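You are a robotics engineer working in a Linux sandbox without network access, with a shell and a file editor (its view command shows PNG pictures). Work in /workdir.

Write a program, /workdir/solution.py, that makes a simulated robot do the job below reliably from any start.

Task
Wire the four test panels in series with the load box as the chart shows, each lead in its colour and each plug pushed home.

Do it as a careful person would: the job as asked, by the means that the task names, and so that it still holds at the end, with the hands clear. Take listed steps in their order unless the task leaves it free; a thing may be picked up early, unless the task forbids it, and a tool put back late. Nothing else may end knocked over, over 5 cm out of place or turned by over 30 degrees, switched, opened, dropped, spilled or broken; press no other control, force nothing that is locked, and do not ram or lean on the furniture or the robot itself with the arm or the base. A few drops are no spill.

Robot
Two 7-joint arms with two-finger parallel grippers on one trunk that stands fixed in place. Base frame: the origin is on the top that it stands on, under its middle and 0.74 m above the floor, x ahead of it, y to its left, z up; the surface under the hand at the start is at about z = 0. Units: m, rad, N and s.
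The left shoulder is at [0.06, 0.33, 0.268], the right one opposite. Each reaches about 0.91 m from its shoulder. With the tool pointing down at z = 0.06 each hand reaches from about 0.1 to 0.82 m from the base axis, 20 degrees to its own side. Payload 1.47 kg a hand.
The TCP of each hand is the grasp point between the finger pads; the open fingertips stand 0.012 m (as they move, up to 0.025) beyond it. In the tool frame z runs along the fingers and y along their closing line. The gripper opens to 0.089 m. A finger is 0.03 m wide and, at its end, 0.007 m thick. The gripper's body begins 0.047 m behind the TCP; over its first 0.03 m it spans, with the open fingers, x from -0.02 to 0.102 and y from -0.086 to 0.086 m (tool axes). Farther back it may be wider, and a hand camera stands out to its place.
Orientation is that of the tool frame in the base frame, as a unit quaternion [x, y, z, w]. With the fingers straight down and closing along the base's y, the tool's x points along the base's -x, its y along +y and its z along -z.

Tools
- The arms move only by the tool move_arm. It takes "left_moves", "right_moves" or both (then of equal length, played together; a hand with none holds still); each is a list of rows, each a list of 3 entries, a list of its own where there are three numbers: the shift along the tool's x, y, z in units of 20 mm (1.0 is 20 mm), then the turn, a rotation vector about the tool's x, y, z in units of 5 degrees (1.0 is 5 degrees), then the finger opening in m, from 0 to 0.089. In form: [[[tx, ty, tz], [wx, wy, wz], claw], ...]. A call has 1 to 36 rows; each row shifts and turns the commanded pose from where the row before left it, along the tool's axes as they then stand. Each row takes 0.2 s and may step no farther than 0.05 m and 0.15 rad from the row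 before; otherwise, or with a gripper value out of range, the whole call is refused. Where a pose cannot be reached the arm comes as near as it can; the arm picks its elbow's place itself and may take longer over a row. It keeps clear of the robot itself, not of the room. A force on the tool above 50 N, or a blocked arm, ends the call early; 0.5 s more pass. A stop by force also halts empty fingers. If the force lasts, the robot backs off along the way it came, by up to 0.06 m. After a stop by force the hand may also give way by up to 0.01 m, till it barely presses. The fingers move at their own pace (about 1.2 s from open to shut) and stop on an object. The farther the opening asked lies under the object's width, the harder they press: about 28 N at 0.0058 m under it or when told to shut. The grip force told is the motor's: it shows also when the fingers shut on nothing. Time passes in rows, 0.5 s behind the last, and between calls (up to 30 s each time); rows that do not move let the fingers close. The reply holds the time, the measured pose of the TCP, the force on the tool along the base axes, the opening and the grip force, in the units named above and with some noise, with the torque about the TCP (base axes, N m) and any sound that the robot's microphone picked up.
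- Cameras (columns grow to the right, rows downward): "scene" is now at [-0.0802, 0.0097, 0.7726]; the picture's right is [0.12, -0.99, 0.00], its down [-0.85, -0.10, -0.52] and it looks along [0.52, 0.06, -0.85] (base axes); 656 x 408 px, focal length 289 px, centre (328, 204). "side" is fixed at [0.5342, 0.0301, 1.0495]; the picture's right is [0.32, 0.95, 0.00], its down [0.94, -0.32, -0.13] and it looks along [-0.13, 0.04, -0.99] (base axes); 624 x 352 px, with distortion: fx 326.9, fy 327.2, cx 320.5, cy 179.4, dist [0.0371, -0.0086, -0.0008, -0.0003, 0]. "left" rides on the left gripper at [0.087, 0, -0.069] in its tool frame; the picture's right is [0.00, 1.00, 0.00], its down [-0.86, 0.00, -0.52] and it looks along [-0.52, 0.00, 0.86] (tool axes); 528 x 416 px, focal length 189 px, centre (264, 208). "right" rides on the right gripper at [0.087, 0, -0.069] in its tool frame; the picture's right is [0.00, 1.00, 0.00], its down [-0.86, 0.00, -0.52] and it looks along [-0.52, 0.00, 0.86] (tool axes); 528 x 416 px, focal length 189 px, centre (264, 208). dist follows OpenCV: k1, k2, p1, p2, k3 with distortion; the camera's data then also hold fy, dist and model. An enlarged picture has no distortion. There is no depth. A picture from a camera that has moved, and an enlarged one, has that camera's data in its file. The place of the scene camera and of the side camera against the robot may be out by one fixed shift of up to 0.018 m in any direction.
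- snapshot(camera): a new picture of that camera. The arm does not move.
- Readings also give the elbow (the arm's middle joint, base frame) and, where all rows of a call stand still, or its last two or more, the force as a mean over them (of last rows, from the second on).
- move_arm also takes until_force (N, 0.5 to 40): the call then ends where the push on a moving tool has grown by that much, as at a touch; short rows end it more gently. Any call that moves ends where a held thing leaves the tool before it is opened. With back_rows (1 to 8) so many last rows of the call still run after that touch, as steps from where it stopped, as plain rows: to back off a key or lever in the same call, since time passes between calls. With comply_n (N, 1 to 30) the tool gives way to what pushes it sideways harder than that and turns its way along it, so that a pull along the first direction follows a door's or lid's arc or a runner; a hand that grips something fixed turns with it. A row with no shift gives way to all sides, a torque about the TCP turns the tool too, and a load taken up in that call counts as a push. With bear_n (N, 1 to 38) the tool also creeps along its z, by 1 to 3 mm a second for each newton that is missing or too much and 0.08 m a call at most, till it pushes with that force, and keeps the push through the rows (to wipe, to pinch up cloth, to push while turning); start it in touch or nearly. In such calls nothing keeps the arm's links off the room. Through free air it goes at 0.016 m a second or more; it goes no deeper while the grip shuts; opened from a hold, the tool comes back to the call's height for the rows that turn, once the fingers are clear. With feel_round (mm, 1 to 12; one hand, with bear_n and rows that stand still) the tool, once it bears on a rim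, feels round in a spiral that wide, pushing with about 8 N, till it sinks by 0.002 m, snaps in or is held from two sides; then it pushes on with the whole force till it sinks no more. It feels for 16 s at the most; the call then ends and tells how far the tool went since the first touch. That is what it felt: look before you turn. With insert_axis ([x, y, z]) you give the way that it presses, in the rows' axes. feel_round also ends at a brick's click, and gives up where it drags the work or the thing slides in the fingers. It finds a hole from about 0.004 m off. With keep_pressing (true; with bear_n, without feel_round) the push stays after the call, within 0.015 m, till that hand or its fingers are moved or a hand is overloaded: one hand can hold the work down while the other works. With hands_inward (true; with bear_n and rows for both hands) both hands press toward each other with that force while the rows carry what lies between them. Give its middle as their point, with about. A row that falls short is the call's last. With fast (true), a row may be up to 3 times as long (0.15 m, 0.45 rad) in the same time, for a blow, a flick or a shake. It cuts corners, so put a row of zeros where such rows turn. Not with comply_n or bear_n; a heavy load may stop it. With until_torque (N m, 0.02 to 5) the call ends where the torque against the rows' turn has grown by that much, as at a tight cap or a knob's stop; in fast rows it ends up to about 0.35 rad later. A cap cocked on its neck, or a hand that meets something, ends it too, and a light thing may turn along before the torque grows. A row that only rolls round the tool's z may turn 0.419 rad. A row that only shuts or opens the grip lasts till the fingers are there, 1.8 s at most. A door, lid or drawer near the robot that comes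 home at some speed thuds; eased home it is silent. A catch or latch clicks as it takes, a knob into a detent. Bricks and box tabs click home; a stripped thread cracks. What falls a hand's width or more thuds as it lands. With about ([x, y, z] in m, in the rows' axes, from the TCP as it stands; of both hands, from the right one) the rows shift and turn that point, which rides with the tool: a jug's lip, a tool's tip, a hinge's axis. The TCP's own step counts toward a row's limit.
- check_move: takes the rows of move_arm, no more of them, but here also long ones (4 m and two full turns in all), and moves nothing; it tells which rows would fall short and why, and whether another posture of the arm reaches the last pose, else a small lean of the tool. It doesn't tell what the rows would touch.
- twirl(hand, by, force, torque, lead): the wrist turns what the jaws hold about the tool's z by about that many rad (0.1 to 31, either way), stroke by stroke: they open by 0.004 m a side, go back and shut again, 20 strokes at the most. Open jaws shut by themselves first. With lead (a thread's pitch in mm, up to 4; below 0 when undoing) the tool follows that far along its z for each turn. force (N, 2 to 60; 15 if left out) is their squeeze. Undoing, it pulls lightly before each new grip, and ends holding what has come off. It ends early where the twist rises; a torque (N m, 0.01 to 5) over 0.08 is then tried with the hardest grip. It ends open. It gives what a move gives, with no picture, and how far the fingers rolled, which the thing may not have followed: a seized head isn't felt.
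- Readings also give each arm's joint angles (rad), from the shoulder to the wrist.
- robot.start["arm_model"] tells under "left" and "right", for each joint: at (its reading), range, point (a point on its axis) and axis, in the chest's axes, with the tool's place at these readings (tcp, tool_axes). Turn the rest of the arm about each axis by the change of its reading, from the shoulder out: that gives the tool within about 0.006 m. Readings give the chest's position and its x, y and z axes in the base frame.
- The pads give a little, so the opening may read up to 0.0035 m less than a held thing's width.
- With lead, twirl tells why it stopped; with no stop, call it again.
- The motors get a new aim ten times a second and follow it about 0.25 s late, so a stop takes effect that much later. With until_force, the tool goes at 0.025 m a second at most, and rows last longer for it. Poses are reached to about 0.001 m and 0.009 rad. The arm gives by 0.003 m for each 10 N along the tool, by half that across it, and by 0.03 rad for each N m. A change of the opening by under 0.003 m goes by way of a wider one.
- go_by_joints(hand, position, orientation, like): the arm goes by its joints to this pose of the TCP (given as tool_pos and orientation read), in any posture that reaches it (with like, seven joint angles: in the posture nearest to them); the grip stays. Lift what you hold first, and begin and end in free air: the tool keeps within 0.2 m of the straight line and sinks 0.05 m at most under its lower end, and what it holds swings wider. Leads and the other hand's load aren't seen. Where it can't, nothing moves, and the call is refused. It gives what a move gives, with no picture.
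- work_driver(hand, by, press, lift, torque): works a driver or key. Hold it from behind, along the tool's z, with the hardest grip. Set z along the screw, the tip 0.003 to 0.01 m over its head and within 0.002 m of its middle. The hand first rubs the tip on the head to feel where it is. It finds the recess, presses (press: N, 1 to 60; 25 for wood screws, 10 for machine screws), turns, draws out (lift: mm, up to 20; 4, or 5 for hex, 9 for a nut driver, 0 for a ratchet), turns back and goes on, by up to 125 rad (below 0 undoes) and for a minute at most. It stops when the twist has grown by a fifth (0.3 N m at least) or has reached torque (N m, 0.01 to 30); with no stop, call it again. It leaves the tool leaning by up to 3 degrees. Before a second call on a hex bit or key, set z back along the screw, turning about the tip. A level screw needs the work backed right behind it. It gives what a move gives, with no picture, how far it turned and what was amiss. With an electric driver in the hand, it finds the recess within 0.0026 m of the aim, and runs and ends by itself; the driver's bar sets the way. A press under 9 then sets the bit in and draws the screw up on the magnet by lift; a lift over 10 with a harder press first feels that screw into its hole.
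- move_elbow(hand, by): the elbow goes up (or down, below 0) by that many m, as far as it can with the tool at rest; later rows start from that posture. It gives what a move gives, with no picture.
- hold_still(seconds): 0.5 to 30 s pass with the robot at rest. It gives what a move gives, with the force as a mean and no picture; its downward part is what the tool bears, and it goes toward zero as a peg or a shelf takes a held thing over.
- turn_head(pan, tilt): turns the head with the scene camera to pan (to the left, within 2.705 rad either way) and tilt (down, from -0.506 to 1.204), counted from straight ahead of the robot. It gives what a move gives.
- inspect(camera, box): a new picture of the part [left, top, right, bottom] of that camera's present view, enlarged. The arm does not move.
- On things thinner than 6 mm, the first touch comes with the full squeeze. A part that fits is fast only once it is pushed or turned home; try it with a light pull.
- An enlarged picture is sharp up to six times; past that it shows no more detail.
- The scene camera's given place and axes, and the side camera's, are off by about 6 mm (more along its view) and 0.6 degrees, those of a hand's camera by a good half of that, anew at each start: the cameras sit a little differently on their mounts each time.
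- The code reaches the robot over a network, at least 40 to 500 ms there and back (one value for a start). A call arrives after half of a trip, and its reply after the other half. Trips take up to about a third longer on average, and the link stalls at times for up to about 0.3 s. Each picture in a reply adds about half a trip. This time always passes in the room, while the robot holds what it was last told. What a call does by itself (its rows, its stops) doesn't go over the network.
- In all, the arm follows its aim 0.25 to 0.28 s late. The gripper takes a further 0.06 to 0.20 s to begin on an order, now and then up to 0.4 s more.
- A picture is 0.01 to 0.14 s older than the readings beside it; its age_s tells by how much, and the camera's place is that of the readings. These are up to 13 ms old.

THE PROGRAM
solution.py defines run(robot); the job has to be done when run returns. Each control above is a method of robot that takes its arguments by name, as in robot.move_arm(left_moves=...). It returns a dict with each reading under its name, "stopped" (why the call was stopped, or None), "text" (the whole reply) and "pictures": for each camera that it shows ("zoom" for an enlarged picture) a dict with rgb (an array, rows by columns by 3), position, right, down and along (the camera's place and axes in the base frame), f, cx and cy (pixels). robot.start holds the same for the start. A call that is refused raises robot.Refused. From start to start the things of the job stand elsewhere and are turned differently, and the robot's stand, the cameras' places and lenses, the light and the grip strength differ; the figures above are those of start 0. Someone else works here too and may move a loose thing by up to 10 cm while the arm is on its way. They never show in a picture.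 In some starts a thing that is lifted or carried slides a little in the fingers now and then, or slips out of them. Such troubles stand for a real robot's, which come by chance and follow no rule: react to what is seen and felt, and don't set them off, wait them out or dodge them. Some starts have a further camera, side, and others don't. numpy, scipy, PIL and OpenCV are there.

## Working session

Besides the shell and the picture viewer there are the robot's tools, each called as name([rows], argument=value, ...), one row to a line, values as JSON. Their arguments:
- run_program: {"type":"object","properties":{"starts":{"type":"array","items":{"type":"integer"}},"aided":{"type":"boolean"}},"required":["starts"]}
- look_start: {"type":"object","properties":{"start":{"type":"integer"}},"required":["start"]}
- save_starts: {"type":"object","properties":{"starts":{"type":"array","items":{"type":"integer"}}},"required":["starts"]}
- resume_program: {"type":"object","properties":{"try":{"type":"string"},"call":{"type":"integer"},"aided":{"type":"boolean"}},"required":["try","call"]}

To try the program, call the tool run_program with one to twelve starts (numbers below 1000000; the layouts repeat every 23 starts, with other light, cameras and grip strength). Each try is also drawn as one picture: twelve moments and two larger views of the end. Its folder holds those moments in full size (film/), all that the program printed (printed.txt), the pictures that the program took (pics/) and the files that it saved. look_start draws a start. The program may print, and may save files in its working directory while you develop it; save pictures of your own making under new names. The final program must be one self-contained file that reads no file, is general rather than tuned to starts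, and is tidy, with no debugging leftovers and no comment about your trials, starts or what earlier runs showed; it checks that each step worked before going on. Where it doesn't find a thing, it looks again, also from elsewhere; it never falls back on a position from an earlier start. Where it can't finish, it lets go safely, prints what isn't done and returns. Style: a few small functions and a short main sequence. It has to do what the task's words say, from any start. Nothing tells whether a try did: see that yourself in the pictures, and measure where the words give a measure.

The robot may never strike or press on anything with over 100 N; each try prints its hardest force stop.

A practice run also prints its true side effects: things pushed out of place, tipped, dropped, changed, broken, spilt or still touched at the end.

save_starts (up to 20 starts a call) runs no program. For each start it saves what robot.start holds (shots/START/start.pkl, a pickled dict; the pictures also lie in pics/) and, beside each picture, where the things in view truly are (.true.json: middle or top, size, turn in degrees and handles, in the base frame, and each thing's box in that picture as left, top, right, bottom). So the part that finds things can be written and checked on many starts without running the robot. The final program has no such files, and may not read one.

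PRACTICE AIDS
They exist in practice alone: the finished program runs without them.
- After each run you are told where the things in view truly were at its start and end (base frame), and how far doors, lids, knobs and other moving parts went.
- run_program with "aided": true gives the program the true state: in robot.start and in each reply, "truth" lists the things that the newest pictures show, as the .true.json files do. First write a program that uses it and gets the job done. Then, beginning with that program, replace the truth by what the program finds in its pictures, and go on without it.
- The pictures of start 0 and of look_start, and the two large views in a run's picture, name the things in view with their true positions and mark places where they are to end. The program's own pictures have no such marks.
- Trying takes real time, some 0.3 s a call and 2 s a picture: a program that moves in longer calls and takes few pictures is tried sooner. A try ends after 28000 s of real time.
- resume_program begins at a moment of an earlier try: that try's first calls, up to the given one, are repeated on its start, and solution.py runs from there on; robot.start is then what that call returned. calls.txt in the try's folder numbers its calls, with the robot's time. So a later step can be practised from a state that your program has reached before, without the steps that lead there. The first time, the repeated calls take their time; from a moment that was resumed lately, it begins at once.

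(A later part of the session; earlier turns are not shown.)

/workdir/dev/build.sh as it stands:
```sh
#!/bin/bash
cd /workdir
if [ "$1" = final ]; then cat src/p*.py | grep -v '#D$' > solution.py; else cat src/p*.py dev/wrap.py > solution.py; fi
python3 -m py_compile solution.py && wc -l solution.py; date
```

run_program(starts=[222,245,196,216,229])

```text
start 222: the program ran to its end; ended at 909 s after 377 calls; force stops 0; side effects: none; picture: runs/026_start222/film.png
truly, at the start (base frame, m): red lead middle [0.283, 0.238, 0.003]; red plug middle [0.391, 0.311, 0.007], turned -82.0 degrees; red plug middle [0.406, 0.192, 0.007], turned -83.0 degrees; blue lead middle [0.248, 0.208, 0.004]; blue plug middle [0.38, 0.236, 0.007], turned -102.0 degrees; blue plug middle [0.341, 0.126, 0.007], turned -101.0 degrees; blue lead middle [0.277, -0.081, 0.004]; blue plug middle [0.408, -0.043, 0.007], turned -97.0 degrees; blue plug middle [0.374, -0.167, 0.007], turned -103.0 degrees; blue lead middle [0.284, -0.211, 0.003]; blue plug middle [0.378, -0.12, 0.007], turned -78.0 degrees; blue plug middle [0.412, -0.237, 0.007], turned -74.0 degrees; black lead middle [0.172, -0.204, 0.003]; black plug middle [0.299, -0.178, 0.007], turned -103.0 degrees; black plug middle [0.271, -0.283, 0.007], turned -102.0 degrees
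truly, at the end (base frame, m): red lead middle [0.359, 0.161, 0.02]; red plug middle [0.456, 0.297, 0.034], turned -90.0 degrees; red plug middle [0.456, 0.027, 0.034], turned -90.0 degrees; blue lead middle [0.341, 0.201, 0.016]; blue plug middle [0.456, 0.239, 0.034], turned -90.0 degrees; blue plug middle [0.456, 0.162, 0.034], turned -90.0 degrees; blue lead middle [0.35, -0.002, 0.015]; blue plug middle [0.456, 0.104, 0.034], turned -90.0 degrees; blue plug middle [0.456, -0.108, 0.034], turned -90.0 degrees; blue lead middle [0.359, -0.173, 0.017]; blue plug middle [0.456, -0.166, 0.034], turned -90.0 degrees; blue plug middle [0.456, -0.243, 0.034], turned -90.0 degrees; black lead middle [0.36, -0.165, 0.018]; black plug middle [0.456, -0.031, 0.034], turned -90.0 degrees; black plug middle [0.456, -0.301, 0.034], turned -90.0 degrees

start 245: the program ran to its end; ended at 798 s after 384 calls; force stops 0; side effects: none; picture: runs/026_start245/film.png
truly, at the start (base frame, m): red lead middle [0.283, 0.238, 0.003]; red plug middle [0.391, 0.311, 0.007], turned -82.0 degrees; red plug middle [0.406, 0.192, 0.007], turned -83.0 degrees; blue lead middle [0.248, 0.208, 0.004]; blue plug middle [0.38, 0.236, 0.007], turned -102.0 degrees; blue plug middle [0.341, 0.126, 0.007], turned -101.0 degrees; blue lead middle [0.277, -0.081, 0.004]; blue plug middle [0.408, -0.043, 0.007], turned -97.0 degrees; blue plug middle [0.374, -0.167, 0.007], turned -103.0 degrees; blue lead middle [0.284, -0.211, 0.003]; blue plug middle [0.378, -0.12, 0.007], turned -78.0 degrees; blue plug middle [0.412, -0.237, 0.007], turned -74.0 degrees; black lead middle [0.172, -0.204, 0.003]; black plug middle [0.299, -0.178, 0.007], turned -103.0 degrees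; black plug middle [0.271, -0.283, 0.007], turned -102.0 degrees
truly, at the end (base frame, m): red lead middle [0.359, 0.161, 0.019]; red plug middle [0.456, 0.297, 0.034], turned -90.0 degrees; red plug middle [0.456, 0.027, 0.034], turned -90.0 degrees; blue lead middle [0.341, 0.201, 0.016]; blue plug middle [0.456, 0.239, 0.034], turned -90.0 degrees; blue plug middle [0.456, 0.162, 0.034], turned -90.0 degrees; blue lead middle [0.349, -0.002, 0.015]; blue plug middle [0.456, 0.104, 0.034], turned -90.0 degrees; blue plug middle [0.456, -0.108, 0.034], turned -90.0 degrees; blue lead middle [0.358, -0.173, 0.017]; blue plug middle [0.456, -0.166, 0.034], turned -90.0 degrees; blue plug middle [0.456, -0.243, 0.034], turned -90.0 degrees; black lead middle [0.359, -0.165, 0.018]; black plug middle [0.456, -0.031, 0.034], turned -90.0 degrees; black plug middle [0.456, -0.301, 0.034], turned -91.0 degrees

start 196: the program ran to its end; ended at 789 s after 381 calls; force stops 0; side effects: none; picture: runs/026_start196/film.png
truly, at the start (base frame, m): red lead middle [0.366, 0.467, 0.003]; red plug middle [0.496, 0.454, 0.007], turned -123.0 degrees; red plug middle [0.43, 0.354, 0.007], turned -123.0 degrees; blue lead middle [0.266, 0.255, 0.003]; blue plug middle [0.396, 0.245, 0.007], turned -122.0 degrees; blue plug middle [0.335, 0.145, 0.007], turned -120.0 degrees; blue lead middle [0.296, 0.078, 0.003]; blue plug middle [0.423, 0.109, 0.007], turned -103.0 degrees; blue plug middle [0.395, -0.007, 0.007], turned -103.0 degrees; blue lead middle [0.232, -0.201, 0.003]; blue plug middle [0.332, -0.117, 0.007], turned -77.0 degrees; blue plug middle [0.359, -0.234, 0.007], turned -77.0 degrees; black lead middle [0.323, -0.446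, 0.003]; black plug middle [0.38, -0.328, 0.007], turned -53.0 degrees; black plug middle [0.452, -0.424, 0.007], turned -53.0 degrees
truly, at the end (base frame, m): red lead middle [0.359, 0.161, 0.021]; red plug middle [0.456, 0.297, 0.034], turned -90.0 degrees; red plug middle [0.456, 0.027, 0.034], turned -90.0 degrees; blue lead middle [0.341, 0.197, 0.015]; blue plug middle [0.456, 0.239, 0.034], turned -90.0 degrees; blue plug middle [0.456, 0.162, 0.034], turned -90.0 degrees; blue lead middle [0.349, -0.002, 0.016]; blue plug middle [0.456, 0.104, 0.034], turned -90.0 degrees; blue plug middle [0.456, -0.108, 0.034], turned -90.0 degrees; blue lead middle [0.341, -0.2, 0.015]; blue plug middle [0.456, -0.166, 0.034], turned -90.0 degrees; blue plug middle [0.456, -0.243, 0.034], turned -90.0 degrees; black lead middle [0.359, -0.166, 0.021]; black plug middle [0.456, -0.031, 0.034], turned -90.0 degrees; black plug middle [0.456, -0.301, 0.034], turned -90.0 degrees

start 216: the program ran to its end; ended at 1859 s after 749 calls; force stops 2, the hardest at 63 N; side effects: none; picture: runs/026_start216/film.png
truly, at the start (base frame, m): red lead middle [0.201, 0.22, 0.003]; red plug middle [0.316, 0.28, 0.007], turned -90.0 degrees; red plug middle [0.317, 0.16, 0.007], turned -90.0 degrees; blue lead middle [0.28, 0.036, 0.005]; blue plug middle [0.38, 0.118, 0.007], turned -82.0 degrees; blue plug middle [0.406, -0.003, 0.007], turned -77.0 degrees; blue lead middle [0.268, 0.057, 0.003]; blue plug middle [0.397, 0.052, 0.007], turned -118.0 degrees; blue plug middle [0.339, -0.054, 0.007], turned -124.0 degrees; blue lead middle [0.271, -0.17, 0.003]; blue plug middle [0.381, -0.1, 0.007], turned -84.0 degrees; blue plug middle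 [0.392, -0.219, 0.007], turned -84.0 degrees; black lead middle [0.341, -0.36, 0.003]; black plug middle [0.472, -0.353, 0.007], turned -114.0 degrees; black plug middle [0.423, -0.463, 0.007], turned -114.0 degrees
truly, at the end (base frame, m): red lead middle [0.361, 0.164, 0.016]; red plug middle [0.456, 0.297, 0.034], turned -90.0 degrees; red plug middle [0.456, 0.027, 0.034], turned -90.0 degrees; blue lead middle [0.366, 0.147, 0.033]; blue plug middle [0.434, 0.166, 0.008], turned -109.0 degrees; blue plug middle [0.456, 0.239, 0.034], turned -89.0 degrees; blue lead middle [0.365, 0.027, 0.029]; blue plug middle [0.456, 0.104, 0.034], turned -90.0 degrees; blue plug middle [0.455, -0.108, 0.034], turned -91.0 degrees; blue lead middle [0.342, -0.212, 0.015]; blue plug middle [0.456, -0.166, 0.034], turned -90.0 degrees; blue plug middle [0.456, -0.243, 0.034], turned -90.0 degrees; black lead middle [0.359, -0.165, 0.023]; black plug middle [0.456, -0.031, 0.034], turned -90.0 degrees; black plug middle [0.456, -0.301, 0.034], turned -90.0 degrees

start 229: the program ran to its end; ended at 848 s after 357 calls; force stops 0; side effects: none; picture: runs/026_start229/film.png
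truly, at the start (base frame, m): red lead middle [0.28, 0.279, 0.003]; red plug middle [0.337, 0.396, 0.007], turned -53.0 degrees; red plug middle [0.409, 0.3, 0.007], turned -53.0 degrees; blue lead middle [0.214, 0.064, 0.003]; blue plug middle [0.326, 0.141, 0.007], turned -83.0 degrees; blue plug middle [0.33, 0.017, 0.007], turned -77.0 degrees; blue lead middle [0.239, -0.02, 0.004]; blue plug middle [0.357, 0.063, 0.007], turned -75.0 degrees; blue plug middle [0.342, -0.042, 0.007], turned -64.0 degrees; blue lead middle [0.27, -0.133, 0.004]; blue plug middle [0.386, -0.109, 0.007], turned -113.0 degrees; blue plug middle [0.374, -0.226, 0.007], turned -110.0 degrees; black lead middle [0.273, -0.364, 0.003]; black plug middle [0.382, -0.291, 0.007], turned -83.0 degrees; black plug middle [0.396, -0.41, 0.007], turned -83.0 degrees
truly, at the end (base frame, m): red lead middle [0.359, 0.162, 0.021]; red plug middle [0.456, 0.297, 0.034], turned -90.0 degrees; red plug middle [0.456, 0.027, 0.034], turned -90.0 degrees; blue lead middle [0.341, 0.197, 0.015]; blue plug middle [0.456, 0.239, 0.034], turned -90.0 degrees; blue plug middle [0.456, 0.162, 0.034], turned -90.0 degrees; blue lead middle [0.349, -0.003, 0.016]; blue plug middle [0.456, 0.104, 0.034], turned -90.0 degrees; blue plug middle [0.456, -0.108, 0.034], turned -90.0 degrees; blue lead middle [0.343, -0.195, 0.015]; blue plug middle [0.456, -0.166, 0.034], turned -90.0 degrees; blue plug middle [0.456, -0.243, 0.034], turned -90.0 degrees; black lead middle [0.359, -0.166, 0.021]; black plug middle [0.456, -0.031, 0.034], turned -89.0 degrees; black plug middle [0.456, -0.301, 0.034], turned -90.0 degrees
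```

```bash
cd /workdir && python3 dev/sum.py 026 | cut -c1-420; dev/build.sh final
```

```text
196 ends: calls 381 real 1227 cpu 188 F23 ey0.44 out (-0.4, 0.5) DRAW OUT [208]; REPUSH [302, 320, 339, 362]
216 ends: calls 749 real 2756 cpu 564 F34 ey0.42 out (-0.9, 19.9) MAKE WAY [32, 48]; REPUSH [141, 626, 648, 661]; a lead got caught or slipped out while i [181, 211, 474, 521, 565]+1; DRAW OUT [188, 229, 361, 445, 466]+7; the left arm was stopped on its way [217, 218]; a plug has come out of its socket [431]; the fingers did not get hold of one cabl [544]; BUDGET [749]
222 ends: calls 377 real 1413 cpu 209 F23 ey0.45 out (-0.4, 0.1) MAKE WAY [32, 45, 65, 68]; no arm gets there [65, 68]; DRAW OUT [272]; REPUSH [328, 345]
229 ends: calls 357 real 1372 cpu 209 F22 ey0.45 out (-0.8, 0.1) a blue plug is no longer where it was se [132]; DRAW OUT [135, 168]; REPUSH [338]
245 ends: calls 384 real 1301 cpu 209 F23 ey0.44 out (-0.8, 0.2) MAKE WAY [32, 45, 64, 67]; no arm gets there [64, 67]; DRAW OUT [279]; REPUSH [326, 363]
1072 solution.py
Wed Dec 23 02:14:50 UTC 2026
```

```bash
cd /workdir && wc -l src/*.py && cat src/p0_head.py src/p1*.py
```

```text
   60 src/p0_head.py
  189 src/p1_arm.py
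  150 src/p2_row.py
  191 src/p3_leads.py
  169 src/p4_hand.py
  333 src/p5_job.py
 1092 total
"""Wires four test panels in series with the load box, as the chart shows."""
import itertools
from dataclasses import dataclass

import cv2
import numpy as np
from scipy import ndimage
from scipy.optimize import least_squares
from scipy.spatial import cKDTree
from scipy.spatial.transform import Rotation

# The row of boxes and the wall to its left, in m. The ten sockets are numbered from the left.
BOX_PITCH, BOX_WIDTH, BOX_HEIGHT = 0.135, 0.111, 0.058
SOCKET_GAP, SOCKET_Z, DISC_RADIUS = 0.0585, 0.034, 0.0135
WALL_FROM_MIDDLE = 0.585

# The chart, the inner loops first.
WIRES = [("blue", 1, 2), ("blue", 7, 8), ("blue", 3, 6), ("red", 0, 4), ("black", 5, 9)]

# A plug, in m. Its place is the middle of its square body.
PLUG_SIDE, PLUG_BODY, PLUG_PIN, PLUG_BOOT = 0.013, 0.028, 0.014, 0.010
CABLE_LENGTH, CABLE_STEP = 0.385, 0.004

# The robot, in m.
SHOULDER = np.array([0.06, 0.33, 0.268])
UPPER_ARM, FOREARM, WRIST_SET, WRIST = 0.2977, 0.3512, 0.076, 0.247
ELBOW_ROOM, HAND_ROOM = 0.14, 0.095
CAMERA_IN_TOOL = np.array([0.087, 0.0, -0.069])
FINGER_REACH, AJAR = 0.0253, 0.025
GRIP_BEHIND = 0.005
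PIN_AHEAD = GRIP_BEHIND + PLUG_BODY / 2 + PLUG_PIN
HOVER_Z, CARRY_Z = 0.15, 0.082
UP = np.array([0.0, 0.0, 1.0])


class Trouble(Exception):
    """A step did not work out."""


class Stuck(Exception):
    """Trying again would do harm."""


def heading(yaw):
    return np.array([np.cos(yaw), np.sin(yaw), 0.0])


def at_height(point, z):
    return np.array([point[0], point[1], z])


def wrap(angle):
    return (angle + np.pi) % (2 * np.pi) - np.pi


def tool_axes(yaw, lean=0.0):
    """Fingers down with the camera on the side that yaw points to; lean swings them that way."""
    return Rotation.from_euler("ZY", [yaw, -lean]).as_matrix() @ np.diag([1.0, -1.0, -1.0])


# ---------------------------------------------------------------- arms and cameras

class View:
    """A picture with its camera's place. mount corrects that: a shift and a turn in camera axes."""

    def __init__(self, picture, mount=np.zeros(6)):
        axes = np.column_stack([picture[key] for key in ("right", "down", "along")])
        self.picture = picture
        self.rgb = picture["rgb"]
        self.origin = picture["position"] + axes @ mount[:3]
        self.axes = axes @ Rotation.from_rotvec(mount[3:]).as_matrix()
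        self.focal = picture["f"]
        self.centre = np.array([picture["cx"], picture["cy"]]) - 0.5

    def project(self, points):
        local = (points - self.origin) @ self.axes
        return self.centre + self.focal * local[..., :2] / np.maximum(local[..., 2:], 1e-3)

    def sees(self, points):
        pixels = self.project(points)
        return np.all((pixels >= 0) & (pixels <= np.array(self.rgb.shape[1::-1]) - 1), axis=-1)

    def colours(self, grid):
        """The colours at a two-dimensional array of points."""
        pixels = self.project(grid).astype(np.float32)
        return cv2.remap(self.rgb.astype(np.float32), pixels, None, cv2.INTER_LINEAR,
                         borderMode=cv2.BORDER_REPLICATE)

    def at_level(self, points, z):
        """Where the sight lines through these points pass the height z."""
        rays = points - self.origin
        return self.origin + rays * (z - self.origin[2]) / rays[..., 2:]


def take_picture(robot, camera, box=None):
    if box is None:
        return robot.snapshot(camera=camera)["pictures"][camera]
    return robot.inspect(camera=camera, box=[int(round(edge)) for edge in box])["pictures"]["zoom"]


def box_around(view, points, most=6.0):
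    """The smallest part of a full view, in its proportions, that holds these points."""
    size = np.array(view.rgb.shape[1::-1])
    pixels = np.clip(view.project(np.atleast_2d(points)), 0, size)
    half = size * np.clip(np.max(np.ptp(pixels, axis=0) / size), 1 / most, 1) / 2
    middle = np.clip((pixels.min(axis=0) + pixels.max(axis=0)) / 2, half, size - half)
    return np.r_[middle - half, middle + half]


class Arm:
    """One arm with its hand camera, moved by poses in the base frame."""

    def __init__(self, robot, name):
        self.robot, self.name = robot, name
        self.side = 1 if name == "left" else -1
        self.shoulder = SHOULDER * [1, self.side, 1]
        self.reply = robot.start
        self.claw = AJAR
        self.mount = np.zeros(6)
        self.parked = False
        self.wall_y = np.inf
        self.sounds = ""
        self.blocks = 0

    def read(self, what):
        return np.array(self.reply[f"{self.name}_{what}"])

    @property
    def position(self):
        return self.read("tool_pos")

    @property
    def axes(self):
        return Rotation.from_quat(self.read("orientation")).as_matrix()

    def note(self, reply):
        """Takes in the reply to a move. Tells whether nothing stopped that."""
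        self.reply, self.parked = reply, False
        self.sounds += "".join(line for line in reply["text"].splitlines() if line.startswith("heard"))
        if "arm was blocked" in reply["text"]:
            self.blocks += 1
            print(f"The {self.name} arm was blocked.")
            if self.blocks > 2:
                raise Stuck(f"the {self.name} arm keeps meeting something")
        return not reply["stopped"]

    def send(self, rows, **options):
        return all(self.note(self.robot.move_arm(**{f"{self.name}_moves": rows[first:first + 36]}, **options))
                   for first in range(0, len(rows), 36))

    def move(self, *poses, step=0.03, **options):
        """Goes straight from pose to pose, each a place and axes. Tells whether nothing stopped it."""
        place, axes, rows = self.position, self.axes, []
        for goal, goal_axes in poses:
            turn = Rotation.from_matrix(axes.T @ goal_axes).as_rotvec()
            count = int(max(np.linalg.norm(goal - place) / step, np.linalg.norm(turn) / 0.12)) + 1
            for _ in range(count):
                shift = axes.T @ (goal - place) / count
                rows.append([(shift / 0.02).tolist(), (np.degrees(turn) / count / 5).tolist(), self.claw])
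                axes = axes @ Rotation.from_rotvec(turn / count).as_matrix()
            place = goal
        return self.send(rows, **options)

    def way_to(self, place, axes):
        """Level poses that lead to this one, bowed outward where the straight way passes close to a shoulder."""
        places = np.linspace(at_height(self.position, place[2]), place, 7)
        for sign, room in ((-1, 0.19), (1, 0.24)):
            shoulder = at_height(self.shoulder * [1, sign, 1], place[2])
            spans = np.linalg.norm(places - shoulder, axis=1)
            places = shoulder + (places - shoulder) * np.maximum(min(spans[0], spans[-1], room) / spans, 1)[:, None]
        turns = np.linspace(np.zeros(3), Rotation.from_matrix(self.axes.T @ axes).as_rotvec(), 7)
        return list(zip(places, self.axes @ Rotation.from_rotvec(turns).as_matrix()))

    def rest(self, rows=1, **options):
        return self.send([[[0, 0, 0], [0, 0, 0], self.claw]] * rows, **options)

    def set_claw(self, opening):
        self.claw = opening
        self.rest()

    def links(self, place, yaw, lean):
        """With the elbow straight up: the arm's bearing, and how its upper arm and forearm tilt."""
        x, y, high = place - WRIST * tool_axes(yaw, lean)[:, 2] - self.shoulder
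        out = np.hypot(x, y) - WRIST_SET
        span = np.hypot(out, high)
        bend = np.arccos(np.clip((UPPER_ARM ** 2 + span ** 2 - FOREARM ** 2) / (2 * UPPER_ARM * span), -1, 1))
        upper = np.arctan2(out, high) - bend
        return np.arctan2(y, x), upper, np.arctan2(out - UPPER_ARM * np.sin(upper), high - UPPER_ARM * np.cos(upper))

    def swing(self, place, yaw=0.0, lean=0.0):
        """Takes the empty hand through free air and ends elbow up. Long ways are split, as they would bulge."""
        if np.linalg.norm((place - self.position)[:2]) > 0.45:
            self.swing((place + self.position) / 2)
        bearing, upper, fore = self.links(place, yaw, lean)
        second, fourth = upper - 0.1773, fore + 0.2225
        posture = [-self.side * bearing, second, 0, fourth - second, 0, np.pi - fourth, self.side * (yaw - bearing)]
        reply = self.robot.go_by_joints(
            hand=self.name, position=place.tolist(), like=[float(angle) for angle in posture],
            orientation=Rotation.from_matrix(tool_axes(yaw, lean)).as_quat().tolist())
        if not self.note(reply):
            raise Trouble(f"the {self.name} arm was stopped on its way")

    def reaches(self, place, yaw, lean=0.0):
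        """Whether the hand gets there and above it without winding up, clear of the other arm and the wall."""
        place = at_height(place, max(place[2], HOVER_Z))
        wrist = place - WRIST * tool_axes(yaw, lean)[:, 2]
        own, other = (np.linalg.norm((wrist - self.shoulder * [1, sign, 1])[:2]) for sign in (1, -1))
        bearing, upper, fore = self.links(place, yaw, lean)
        # Close to its shoulder the arm cannot fold any further and throws its elbow outward.
        elbow_y = self.shoulder[1] + UPPER_ARM * (np.sin(upper) * np.sin(bearing) if own > 0.225 else self.side)
        return (own > 0.19 and other > 0.175 and fore - upper > 0.5 and abs(yaw - bearing) < 2.85
                and self.side * place[1] > 0.5 * place[2] - 0.37
                and max(elbow_y + ELBOW_ROOM, place[1] + HAND_ROOM) < self.wall_y)

    def swing_camera(self, eye, yaw, lean=0.0):
        """Takes the camera to this place, or as little inward, ahead or below it as the arm needs."""
        place = eye - tool_axes(yaw, lean) @ CAMERA_IN_TOOL
        shifts = np.array(list(itertools.product(range(5), range(0, -12, -1), range(0, -4, -1)))) * 0.02
        for shift in sorted(shifts * [1, self.side, eye[2] > 0.4], key=np.linalg.norm):
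            if self.reaches(place + shift, yaw, lean):
                return self.swing(place + shift, yaw, lean)
        raise Trouble(f"the {self.name} camera does not get to its view")

    def settle(self, place, axes):
        for _ in range(3):
            if np.linalg.norm(place - self.position) > 0.0009:
                self.move((self.position + 0.8 * (place - self.position), axes))

    def rise(self, height):
        if self.position[2] < height - 0.005:
            self.move((at_height(self.position, height), self.axes))

    def park(self):
        if not self.parked:
            self.rise(0.16)
            self.swing(at_height(self.shoulder + [0.28, 0, 0], 0.5))
            self.parked = True

    def look(self, box=None):
        return View(take_picture(self.robot, self.name, box), self.mount)

    def look_at(self, points):
        """An enlarged view that holds these points."""
        start, axes = self.robot.start["pictures"][self.name], self.axes
        full = dict(start, position=self.position + axes @ CAMERA_IN_TOOL, right=axes[:, 1],
                    down=axes @ [-0.856, 0, -0.517], along=axes @ [-0.517, 0, 0.856])
        return self.look(box_around(View(full, self.mount), points))
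```

```bash
cd /workdir && cat src/p4*.py src/p5*.py
```

```text
# ---------------------------------------------------------------- handling a plug

def check_grip(arm):
    if abs(arm.read("width") - PLUG_SIDE) > 0.002:
        raise Trouble("no plug sits squarely between the fingers")


def held_outline(arm, level):
    """Looks at the held plug against two backgrounds. Gives how far ahead its body and its pin seem to end."""
    ahead, aside = np.arange(0.014, 0.05, 0.0001), np.arange(-0.006, 0.00605, 0.0001)
    grid = np.stack(np.meshgrid(ahead, aside, level, indexing="ij"), axis=-1)[:, :, 0]
    edges = []
    for shift in (None, [0.012, 0.012, 0.0]):
        if shift:
            arm.move((arm.position + arm.axes @ shift, arm.axes), until_force=5)
        check_grip(arm)
        points = arm.position + grid @ arm.axes.T
        rgb = cv2.GaussianBlur(arm.look_at(points.reshape(-1, 3)).colours(points), (0, 0), 2)
        edges.append(np.linalg.norm(np.gradient(np.log(rgb + 15), axis=(0, 1)), axis=-1))
    across_pin, along_pin = np.min(edges, axis=0)
    rims = np.minimum(*(across_pin[:220, np.abs(aside - side * 0.0034) < 0.0007].mean(axis=1) for side in (1, -1)))
    front = np.flatnonzero((rims > 0.4 * rims.max()) & (rims == ndimage.maximum_filter1d(rims, 15)))[-1]
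    stripes = np.log(along_pin[front:, np.abs(aside) < 0.0026].mean(axis=1) + 1e-6)
    plain, striped = np.percentile(stripes, 10), np.median(stripes[10:70])
    if striped - plain < 1.4:
        raise Trouble("the held plug's pin does not show")
    return ahead[front], ahead[front + np.argmax(np.cumsum(stripes - (plain + striped) / 2))]


def held_pin(arm, level):
    """Where the pin's tip is in tool axes and how far it points upward, for a plug gripped at this level."""
    def on_sight_line(ahead, down):
        eye_ahead, _, eye_down = CAMERA_IN_TOOL
        return eye_ahead + (ahead - eye_ahead) * (down - eye_down) / (level - eye_down)

    front, tip = held_outline(arm, level)
    pitches, rim = np.arange(-0.55, 0.35, 0.005), 0.41 * PLUG_SIDE
    face_down = level - PLUG_BODY * np.maximum(np.sin(pitches), 0)
    face_ahead = on_sight_line(front, face_down + rim * np.cos(pitches)) - rim * np.sin(pitches)
    tip_down = face_down - PLUG_PIN * np.sin(pitches)
    best = np.argmin(np.abs(on_sight_line(tip, tip_down) - face_ahead - PLUG_PIN * np.cos(pitches)))
    pin = np.array([on_sight_line(tip, tip_down[best]), 0.0, tip_down[best]])
    log_held(arm, pin, pitches[best], 'level %.1f face %.1f' % (level * 1000, face_ahead[best] * 1000))  #D
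    if not (-0.45 < pitches[best] < 0.21 and 0.015 < face_ahead[best] < 0.029):
        raise Trouble("the plug has shifted in the fingers")
    return pin, pitches[best]


def grip_plug(arm, plug, landing):
    """Comes down at the landing, brushes in to the plug and grips it. Gives its level along the tool."""
    axes = tool_axes(plug.yaw)
    low = FINGER_REACH + (0.005 if landing.ahead or landing.left else 0.0017)
    over = FINGER_REACH + PLUG_SIDE + 0.002

    def pose(ahead, left, z):
        return at_height(plug.point(ahead - GRIP_BEHIND, left), z), axes

    arm.move(pose(landing.ahead, landing.left, CARRY_Z - 0.01))
    arm.settle(*pose(landing.ahead, landing.left, CARRY_Z - 0.01))
    way = [pose(landing.ahead, landing.left, over), pose(landing.ahead, 0, over), pose(landing.ahead, 0, low),
           pose(0, 0, low)]
    arm.move(*way, step=0.005, until_force=5)
    if np.linalg.norm(arm.position - way[-1][0]) > 0.0035:
        raise Trouble("the fingers met something on their way to a plug")
    arm.set_claw(0.0)
    check_grip(arm)
    level = arm.position[2] - PLUG_SIDE / 2
    if landing.draw_back and not arm.move(pose(-landing.draw_back, 0, low + 0.001), step=0.005, until_force=6):
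        raise Trouble("a plug did not come free of the cable over it")
    return level


def grip_cable(arm, place, yaw):
    arm.swing(at_height(place, HOVER_Z), yaw)
    arm.claw = 0.016
    arm.move((at_height(place, CARRY_Z), tool_axes(yaw)))
    arm.settle(at_height(place, CARRY_Z), tool_axes(yaw))
    arm.move((at_height(place, FINGER_REACH + 0.0005), tool_axes(yaw)), step=0.004, until_force=4)
    arm.set_claw(0.0)
    if not 0.0007 < arm.read("width") < 0.006:
        raise Trouble("the fingers did not get hold of one cable")


def carry(arm, place, yaw):
    """Lifts what the hand holds over the plugged leads and takes it along. Gives way if its cable pulls."""
    lifted = at_height(arm.position, CARRY_Z)
    if not arm.move(*arm.way_to(at_height(place, CARRY_Z), tool_axes(yaw)), step=0.02, until_force=5):
        arm.move(*arm.way_to(at_height(lifted, arm.position[2]), arm.axes)[:3], step=0.01)
        raise Trouble("a lead got caught or slipped out while it was carried")


def lay_down(arm):
    """Lowers what the hand holds to the table, lets go of it and rises."""
    if arm.read("width") > 0.0015 and arm.position[2] > FINGER_REACH + 0.008:
        arm.move((at_height(arm.position, FINGER_REACH + 0.003), arm.axes), step=0.005, until_force=3)
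    let_go(arm)


def let_go(arm):
    arm.set_claw(AJAR)
    back = arm.position - 0.011 * at_height(arm.axes[:, 0], 0) + 0.006 * UP
    arm.move((back, arm.axes), (at_height(back, max(back[2], CARRY_Z)), arm.axes), step=0.015, until_force=8)
    arm.rise(HOVER_Z)


def push_in(arm, row, force, **options):
    arm.rest(8, bear_n=force, insert_axis=(arm.axes.T @ row.inward).tolist(), **options)


def insert_plug(arm, row, socket, level):
    """From above and before a socket, sets the held plug's pin into it and pushes the plug on."""
    goal = row.sockets[socket]
    for aside in (0.012, 0.012 + 0.02 * arm.side):
        carry(arm, row.before(socket, 0.024) + aside * row.left, row.yaw)
        pin, pitch = held_pin(arm, level)
        axes = tool_axes(row.yaw, -pitch)

        def depth():
            return (arm.position + arm.axes @ pin - goal) @ row.inward

        start = goal - 0.006 * row.inward - axes @ pin + 0.0005 * UP
        if not arm.move((start - 0.003 * row.inward, axes), (start, axes), step=0.005, until_force=5):
            raise Trouble("the plug did not get down to its socket")
        arm.settle(start, axes)
        arm.move((arm.position + 0.02 * row.inward, arm.axes), step=0.0015, until_force=4)
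        log('   touch depth', round(depth() * 1000, 1), (arm.position + arm.axes @ pin - goal) * 1000)  #D
        check_grip(arm)
        if depth() < 0.003:
            push_in(arm, row, 15, feel_round=5)
        if depth() > 0.003:
            push_in(arm, row, 18)
        log('   final depth', round(depth() * 1000, 1), (arm.position + arm.axes @ pin - goal) * 1000)  #D
        if "snap" in arm.sounds or depth() > 0.6 * PLUG_PIN:
            return
        arm.move((start - 0.012 * row.inward, axes), step=0.005)
    raise Trouble("a plug did not go into its socket")


def standing_out(arm, row, socket):
    """Looks straight down on a socket. Gives how far its plug is from home, or infinity if none shows."""
    rear = row.sockets[socket] - PLUG_BODY * row.inward
    poses = [(at_height(rear, HOVER_Z) - CAMERA_IN_TOOL[0] * heading(yaw), yaw)
             for yaw in row.yaw - arm.side * np.array([0, 0.6, -0.6, 1.2, -1.2, 1.8])]
    arm.swing(*max(poses, key=lambda pose: arm.reaches(*pose)))
    plug = Plug("", rear, row.yaw)
    view = arm.look_at(plug.point(np.array([0.035, -0.035]), np.array([0.04, -0.04])))
    out, aside = np.arange(-0.02, 0.02, 0.0001), np.arange(-0.012, 0.01205, 0.0001)
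    rgb = cv2.GaussianBlur(view.colours(plug.point(*np.meshgrid(-out, aside, indexing="ij"))), (0, 0), 2)
    steps = np.linalg.norm(np.gradient(np.log(rgb + 15), axis=1), axis=-1)
    flanks = np.min([[steps[:, np.abs(aside - skew - side * PLUG_SIDE / 2) < 0.0013].max(axis=1) for side in (1, -1)]
                     for skew in (0, -0.001, 0.001, -0.002, 0.002)], axis=1)
    bodies = np.median(flanks[:, (out > -0.012) & (out < -0.002)], axis=1)
    end = out[np.argmax(np.cumsum(np.minimum(flanks[bodies.argmax()] / bodies.max(), 1) - 0.5))]
    log_home(row, socket, bodies.max(), end)  #D
    return end if bodies.max() > 0.04 else np.inf


def grip_seated(arm, row, socket):
    """Grips the plug in this socket by its rear. Tells whether there is one."""
    place, axes = row.before(socket, 0.007 - PLUG_PIN) + (FINGER_REACH - 0.006) * UP, tool_axes(row.yaw)
    arm.swing(at_height(place, HOVER_Z), row.yaw)
    arm.move((at_height(place, CARRY_Z), axes))
    arm.settle(at_height(place, CARRY_Z), axes)
    if not arm.move((place, axes), step=0.005, until_force=4):
        raise Trouble("the fingers met something on their way to a seated plug")
    arm.set_claw(0.0)
    return arm.read("width") > PLUG_SIDE - 0.003


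# ---------------------------------------------------------------- the job

@dataclass
class Landing:
    """Where the fingers come down, counted from their grip, and how far they draw a covered pin back."""
    ahead: float
    left: float
    draw_back: float


class Bench:
    """The robot at its bench, and which sockets it has filled."""

    def __init__(self, robot):
        self.robot = robot
        self.arms = [Arm(robot, "left"), Arm(robot, "right")]
        self.row = None
        self.filled = {}
        self.home = {}
        for arm in self.arms:
            arm.set_claw(AJAR)

    def use(self, arms):
        """Works with the first of these arms from now on, and parks the other."""
        if not arms:
            raise Trouble("no arm gets there")
        if arms[0] is not self.arm:
            self.arm.park()
        self.arm = arms[0]
        return self.arm

    def arms_for(self, *poses):
        """The arms that reach all these poses of place and yaw, the best placed first."""
        able = [arm for arm in self.arms if all(arm.reaches(*pose) for pose in poses)]
        return sorted(able, key=lambda arm: (
            max(np.linalg.norm(place - arm.shoulder) for place, _ in poses) - 0.1 * (arm is self.arm)))

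    def arms_to_take(self, table, plug, *poses):
        """The arms that can grip this plug where it lies and bring it to these poses."""
        return [arm for arm in self.arms_for((plug.point(-GRIP_BEHIND), plug.yaw), *poses)
                if plug.score and self.landing(table, plug, arm)]

    def at_socket(self, socket):
        return [(self.row.before(socket, gap), self.row.yaw) for gap in (-PLUG_PIN, 0.024)]

    def map_table(self, before, aside):
        eye = self.row.point(before, aside, 0.55)
        pose = eye - tool_axes(self.row.yaw) @ CAMERA_IN_TOOL, self.row.yaw
        arm = self.use(self.arms_for(pose) or [self.arms[int(eye[1] < 0)]])
        arm.swing_camera(eye, self.row.yaw)
        halves = [arm.look([left, 52, left + 198, 208]).picture for left in (66, 264)]
        view = View(dict(halves[0], rgb=np.hstack([half["rgb"] for half in halves])), arm.mount)
        return TableMap(view, self.row, view.origin - 0.13 * self.row.inward, np.array([0.22, 0.48]))

    def survey(self, colour):
        """Looks down on the table until all plugs of this colour are found and paired by their cables."""
        sockets = [socket for wire in WIRES if wire[0] == colour for socket in wire[1:]]
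        aside = 1.5 * self.row.aside(self.row.sockets[sockets]).mean()
        surveys = []
        for before, outward in ((0.06, 0.0), (-0.05, 0.14), (0.1, -0.14)):
            table = self.map_table(before, aside + outward * np.copysign(1, aside))
            seated = self.seated_plugs(table, colour)
            loose = find_plugs(table, colour, seated)
            plugs = seated + loose[:len(sockets) - len(seated)]
            join_plugs(table, plugs)
            log_survey(table, plugs, loose)  #D
            surveys.append((sum(plug.mate is not None for plug in plugs) + len(plugs), table, plugs))
            if surveys[-1][0] == 2 * len(sockets):
                break
        return max(surveys, key=lambda survey: survey[0])[1:]

    def seated_plugs(self, table, colour):
        """The seated plugs of this colour, each where it shows on the map."""
        return [Plug(colour, table.view.at_level(self.row.sockets[socket] - PLUG_BODY / 2 * self.row.inward,
                                                 PLUG_SIDE / 2), self.row.yaw, socket=socket)
                for socket in self.filled if self.filled[socket] == colour]

    def room_for_hand(self, table, place, yaw):
        """Whether the hand, down on the table there, keeps off the boxes, the seated plugs and the wall."""
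        hand = Plug("", place, yaw)
        outline = hand.point(np.array([0.12, 0.12, 0.03, 0.03, -0.07, -0.07]),
                             np.array([0.03, -0.03, 0.075, -0.075, 0.04, -0.04]))
        seated = self.row.sockets[list(self.filled)] - PLUG_BODY * self.row.inward
        return (self.row.distance(hand.point(*patch((-16, 16), (-47, 47)))).min() > 0.004
                and self.row.distance(outline[2:4] - 0.03 * self.row.inward).min() > 0
                and not hand.covers(seated, 0.027, 0.042).any()
                and not table.sample(table.off_table, outline).any())

    def landing(self, table, plug, arm):
        """The nearest place from which the fingers get to the plug without trapping a cable, or None."""
        clutter = table.clutter(plug, plug.cable[:25])
        bulky = ndimage.binary_opening(clutter, np.ones((7, 7)))
        ahead, left = patch((-17, 17), (-21, 21))

        def covered(layer, shift_ahead, shift_left):
            return table.sample(layer, plug.point(ahead + shift_ahead - GRIP_BEHIND, left + shift_left)).sum() > 8

        pin_covered = table.sample(clutter, plug.point(*patch((10, 32), (-12, 12)))).sum() > 12
        sideways = 10 if pin_covered else 40
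        shifts = itertools.product(np.arange(-48, 53, 4) / 1000, np.arange(-sideways, sideways + 1, 5) / 1000)
        for shift in sorted(shifts, key=lambda shift: abs(shift[0]) + 2 * abs(shift[1])):
            landing = Landing(*shift, draw_back=(0.025 - min(shift[0], 0)) * (pin_covered or shift[0] < 0))
            stops = [plug.point(a - GRIP_BEHIND, b) for a, b in (shift, (shift[0], 0), (0, 0), (-landing.draw_back, 0))]
            if (not covered(clutter, *shift) and not covered(bulky, shift[0], 0)
                    and all(arm.reaches(stop, plug.yaw) for stop in stops)
                    and all(self.room_for_hand(table, stop, plug.yaw) for stop in stops)):
                return landing
        return None

    def put_aside(self, table, plug, socket, slack=0.0):
        """Lays a plug, held so far along its cable, in the nearest clear place on its own side of its mate."""
        row, arm = self.row, self.arm
        yaw = row.yaw if slack < 0.1 else np.arctan2(arm.axes[1, 0], arm.axes[0, 0])
        side = 1 if socket in [wire[1] for wire in WIRES] else -1
        others = cKDTree(np.vstack([table.grid[table.clutter(plug, plug.cable)], row.sockets])[:, :2])
        behind = min(slack, 0.08) * row.inward
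        spots = [row.point(before, aside) - behind for before, aside in patch((8, 26), (-42, 42)).T * 10]

        def merit(spot):
            place, away = spot + behind, np.linalg.norm(spot - plug.place)
            mate = plug.mate.place if plug.mate else plug.cable[-1]
            return (min(others.query(place[:2])[0], 0.04) + 0.6 * min(away - slack, 0.04) - 0.12 * away
                    + min(0.3 - slack - np.linalg.norm(spot - mate), 0)
                    + 0.2 * min(side * (place - mate) @ row.left, 0.06)
                    + bool(self.arms_for((place, row.yaw), *self.at_socket(socket))))

        carry(arm, max((spot for spot in spots if arm.reaches(spot, yaw)), default=arm.position, key=merit), yaw)
        lay_down(arm)

    def pick(self, arms, plug):
        """Looks at a plug from close by and takes it. Gives its level along the tool."""
        arm = self.use(arms)
        arm.swing(at_height(plug.point(-GRIP_BEHIND), HOVER_Z), plug.yaw)
        view = arm.look_at(plug.point(np.array([0.075, 0.075, -0.09]), np.array([0.08, -0.08, 0.0])))
        table = TableMap(view, self.row, plug.place, np.array([0.12, 0.12]))
        near = [other for other in find_plugs(table, plug.colour, self.seated_plugs(table, plug.colour), least=0.85)
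                if plug.covers(other.place, 0.025, 0.009) and abs(wrap(other.yaw - plug.yaw)) < 0.4]
        if not near:
            log_pick(table, plug, None)  #D
            raise Trouble(f"a {plug.colour} plug is no longer where it was seen")
        near[0].cable = trace_cable(table, near[0], [])[None][1]
        landing = self.landing(table, near[0], arm)
        log_pick(table, near[0], landing)  #D
        if landing is None:
            raise Trouble(f"there is no room to grip a {plug.colour} plug")
        return grip_plug(arm, near[0], landing)

    def draw_out(self, table, plug, socket, failures):
        """Takes a plug that cannot be gripped where it lies by its cable, and lays it in the clear."""
        holds = []
        for rank, index in enumerate(np.roll(np.arange(4, len(plug.cable) - 15, 2), -3 * failures)):
            along = plug.cable[index - 3] - plug.cable[index + 3]
            grip = Plug(plug.colour, plug.cable[index], np.arctan2(along[1], along[0]))
            if index > 18:
                grip.yaw = wrap(2 * grip.yaw) / 2
            if (self.arms_for((grip.place, grip.yaw)) and self.room_for_hand(table, grip.place, grip.yaw)
                    and table.sample(table.shows[plug.colour], plug.cable[index - 3:index + 4]).min() > 0.4):
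                clutter = table.clutter(plug, plug.cable[max(index - 15, 0):index + 15])
                crowding = table.sample(clutter, grip.point(*patch((-18, 18), (-17, 17)))).sum()
                holds.append((rank + crowding, index, grip))
        if not holds:
            raise Trouble(f"there is no room to grip a {plug.colour} lead")
        _, index, grip = min(holds)
        log('DRAW OUT', index, grip.place, grip.yaw)  #D
        grip_cable(self.use(self.arms_for((grip.place, grip.yaw))), grip.place, grip.yaw)
        self.put_aside(table, plug, socket, slack=0.025 + CABLE_STEP * index)

    def plug_in(self, table, plug, socket, failures):
        """Brings a loose plug into its socket, or else to a better place for the next attempt."""
        log('PLUG_IN', plug.colour, plug.place, round(np.degrees(plug.yaw)), '->', socket)  #D
        direct = self.arms_to_take(table, plug, *self.at_socket(socket))
        arms = direct or self.arms_to_take(table, plug)
        crowded = not arms or self.landing(table, plug, arms[0]) != Landing(0, 0, 0)
        if not arms or failures % 4 == 3 or (crowded and failures % 4 == 1):
            return self.draw_out(table, plug, socket, failures)
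        arm, level = arms[0], self.pick(arms, plug)
        if not direct:
            return self.put_aside(table, plug, socket)
        lane = self.row.before(socket, np.clip(self.row.distance(arm.position) - PIN_AHEAD, 0.024, 0.08))
        if arm.reaches(lane, self.row.yaw):
            carry(arm, lane, self.row.yaw)
        arm.sounds = ""
        try:
            insert_plug(arm, self.row, socket, level)
        except Trouble:
            check_grip(arm)
            self.put_aside(table, plug, socket)
            raise
        self.filled[socket], self.home[socket] = plug.colour, "snap" in arm.sounds
        let_go(arm)
        if not self.home[socket]:
            self.push_again(socket)

    def push_again(self, socket):
        """Grips a seated plug anew and pushes it home, giving way sideways so that it does not jam."""
        if not grip_seated(self.arm, self.row, socket):
            del self.filled[socket]
            raise Trouble("a plug has come out of its socket")
        self.arm.sounds = ""
        push_in(self.arm, self.row, 22, comply_n=1.5)
        self.home[socket] |= "snap" in self.arm.sounds
        let_go(self.arm)

    def see_home(self, socket):
        """Pushes the plug in this socket again if it seems to stand out at all. Tells whether it is home."""
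        arm = self.use(self.arms_for(*self.at_socket(socket)))
        if standing_out(arm, self.row, socket) > 0:
            self.push_again(socket)
            self.home[socket] = standing_out(arm, self.row, socket) < 0.002
        return self.home[socket]

    def unplug(self, table, plug):
        log('UNPLUG', plug.socket)  #D
        arm = self.use(self.arms_for(*self.at_socket(plug.socket)))
        grip_seated(arm, self.row, plug.socket)
        arm.move((arm.position - 0.025 * self.row.inward, arm.axes), step=0.002)
        del self.filled[plug.socket]
        check_grip(arm)
        self.put_aside(table, plug, plug.socket)

    def choose(self, table, wire, plugs, failures):
        """The plug to move next for this wire, and its socket. A lead's ends must not cross, or it twists."""
        colour, left, right = wire
        for plug in plugs:
            if plug.socket in (left, right):
                return likely_mate(plug, plugs, failures), left + right - plug.socket
        leads = [(plug, likely_mate(plug, plugs, failures)) for plug in plugs if plug.socket is None]
        leads = [sorted(lead, key=lambda plug: -plug.curl - 3 * self.row.aside(plug.place))
                 for lead in leads if lead[1].socket is None]
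        if not leads:
            raise Trouble(f"no free {colour} lead was found")
        lead = max(leads, key=lambda lead: self.row.side_of(wire) * self.row.aside(lead[0].place + lead[1].place))

        def bother(end):
            across = (self.row.before(wire[1 + end]) - lead[1 - end].place) * (-1) ** end
            return (20 * max(0.07 - across @ self.row.left, 0) + 2 * max(np.linalg.norm(across) - 0.22, 0)
                    + 2 * (not lead[end].score) + 0.6 * (not self.arms_to_take(table, lead[end])))

        end = sorted((0, 1), key=bother)[failures // 2 % 2]
        return lead[end], wire[1 + end]

    def make_way(self, wire, failures):
        """Moves a plug of this wire's lead away from where the inner loops go. Tells whether none had to."""
        row, side = self.row, self.row.side_of(wire)
        table, plugs = self.survey(wire[0])
        plugs.sort(key=lambda plug: side * row.aside(plug.place))
        outward = [side * row.aside(plug.place) for plug in plugs]
        if failures > 1 or not plugs or outward[0] > 0.27 or row.distance(plugs[0].place) > 0.25:
            return True
        plug, aside = (plugs[-1], 0.40) if outward[-1] < 0.36 else (plugs[0], 0.31)
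        log('MAKE WAY', plug.colour, np.round(outward, 3), aside)  #D
        spots = [(row.point(before, side * (aside - less)), row.yaw)
                 for less in (0, 0.025) for before in (np.clip(row.distance(plug.place), 0.1, 0.13), 0.075)]
        spot = max(spots, key=lambda spot: bool(self.arms_to_take(table, plug, spot)))
        self.pick(self.arms_to_take(table, plug, spot), plug)
        carry(self.arm, *spot)
        lay_down(self.arm)
        return False

    def lay_wire(self, wire, failures):
        """Takes the next step that this wire needs. Tells whether it needed none."""
        table, plugs = self.survey(wire[0])
        ends = [plug for plug in plugs if plug.socket in wire[1:]]
        wrong = [end for end in ends if not self.home[end.socket]
                 or (end.mate and end.mate not in ends and (len(ends) == 2 or end.mate.socket is not None))]
        if wrong:
            self.unplug(table, wrong[-1])
        elif len(ends) < 2:
            self.plug_in(table, *self.choose(table, wire, plugs, failures), failures)
        return len(ends) == 2 and not wrong

    def check_wire(self, wire, failures):
        """Tells whether one lead joins this wire's sockets with both plugs home, and else works on that."""
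        return self.lay_wire(wire, failures) and all([self.see_home(socket) for socket in wire[1:]])

    def persist(self, step, wire, most=12):
        """Repeats a step until it finds nothing left to do. Tells whether that was so from the first."""
        failures = 0
        for count in range(most):
            try:
                if step(wire, failures):
                    return count == 0
                failures = 0
            except (Trouble, self.robot.Refused) as trouble:
                print(f"Trying again: {trouble}.")
                log('TROUBLE', trouble)  #D
                failures += 1
                self.free_hand()
        return False

    def free_hand(self):
        if self.arm.claw < AJAR:
            lay_down(self.arm)
        self.arm.rise(HOVER_Z)

    def clear_hands(self):
        self.free_hand()
        for arm in self.arms:
            arm.park()


def wire_up(bench):
    """Lays all leads, then goes over them until all are right. Gives the wires that were not seen to be."""
    bench.clear_hands()
    bench.row = find_row(bench.robot, bench.arms)
    for wire in WIRES[3:]:
        bench.persist(bench.make_way, wire, most=4)
    for wire in WIRES:
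        bench.persist(bench.lay_wire, wire)
    for _ in range(3):
        doubtful = [wire for wire in WIRES if not bench.persist(bench.check_wire, wire, most=8)]
        if not doubtful:
            break
    return doubtful


def run(robot):
    bench, undone = Bench(robot), WIRES
    try:
        undone = wire_up(bench)
    except (Trouble, Stuck, robot.Refused) as trouble:
        print(f"Giving up: {trouble}.")
        log('TROUBLE FATAL', trouble)  #D
    try:
        bench.clear_hands()
    except (Trouble, Stuck, robot.Refused) as trouble:
        print(f"The hands are not parked: {trouble}.")
    for colour, first, second in undone:
        print(f"Not done: the {colour} lead between sockets {first + 1} and {second + 1} from the left.")
    if not undone:
        print("All five leads are in and every plug is home.")
    log_end(bench)  #D
```

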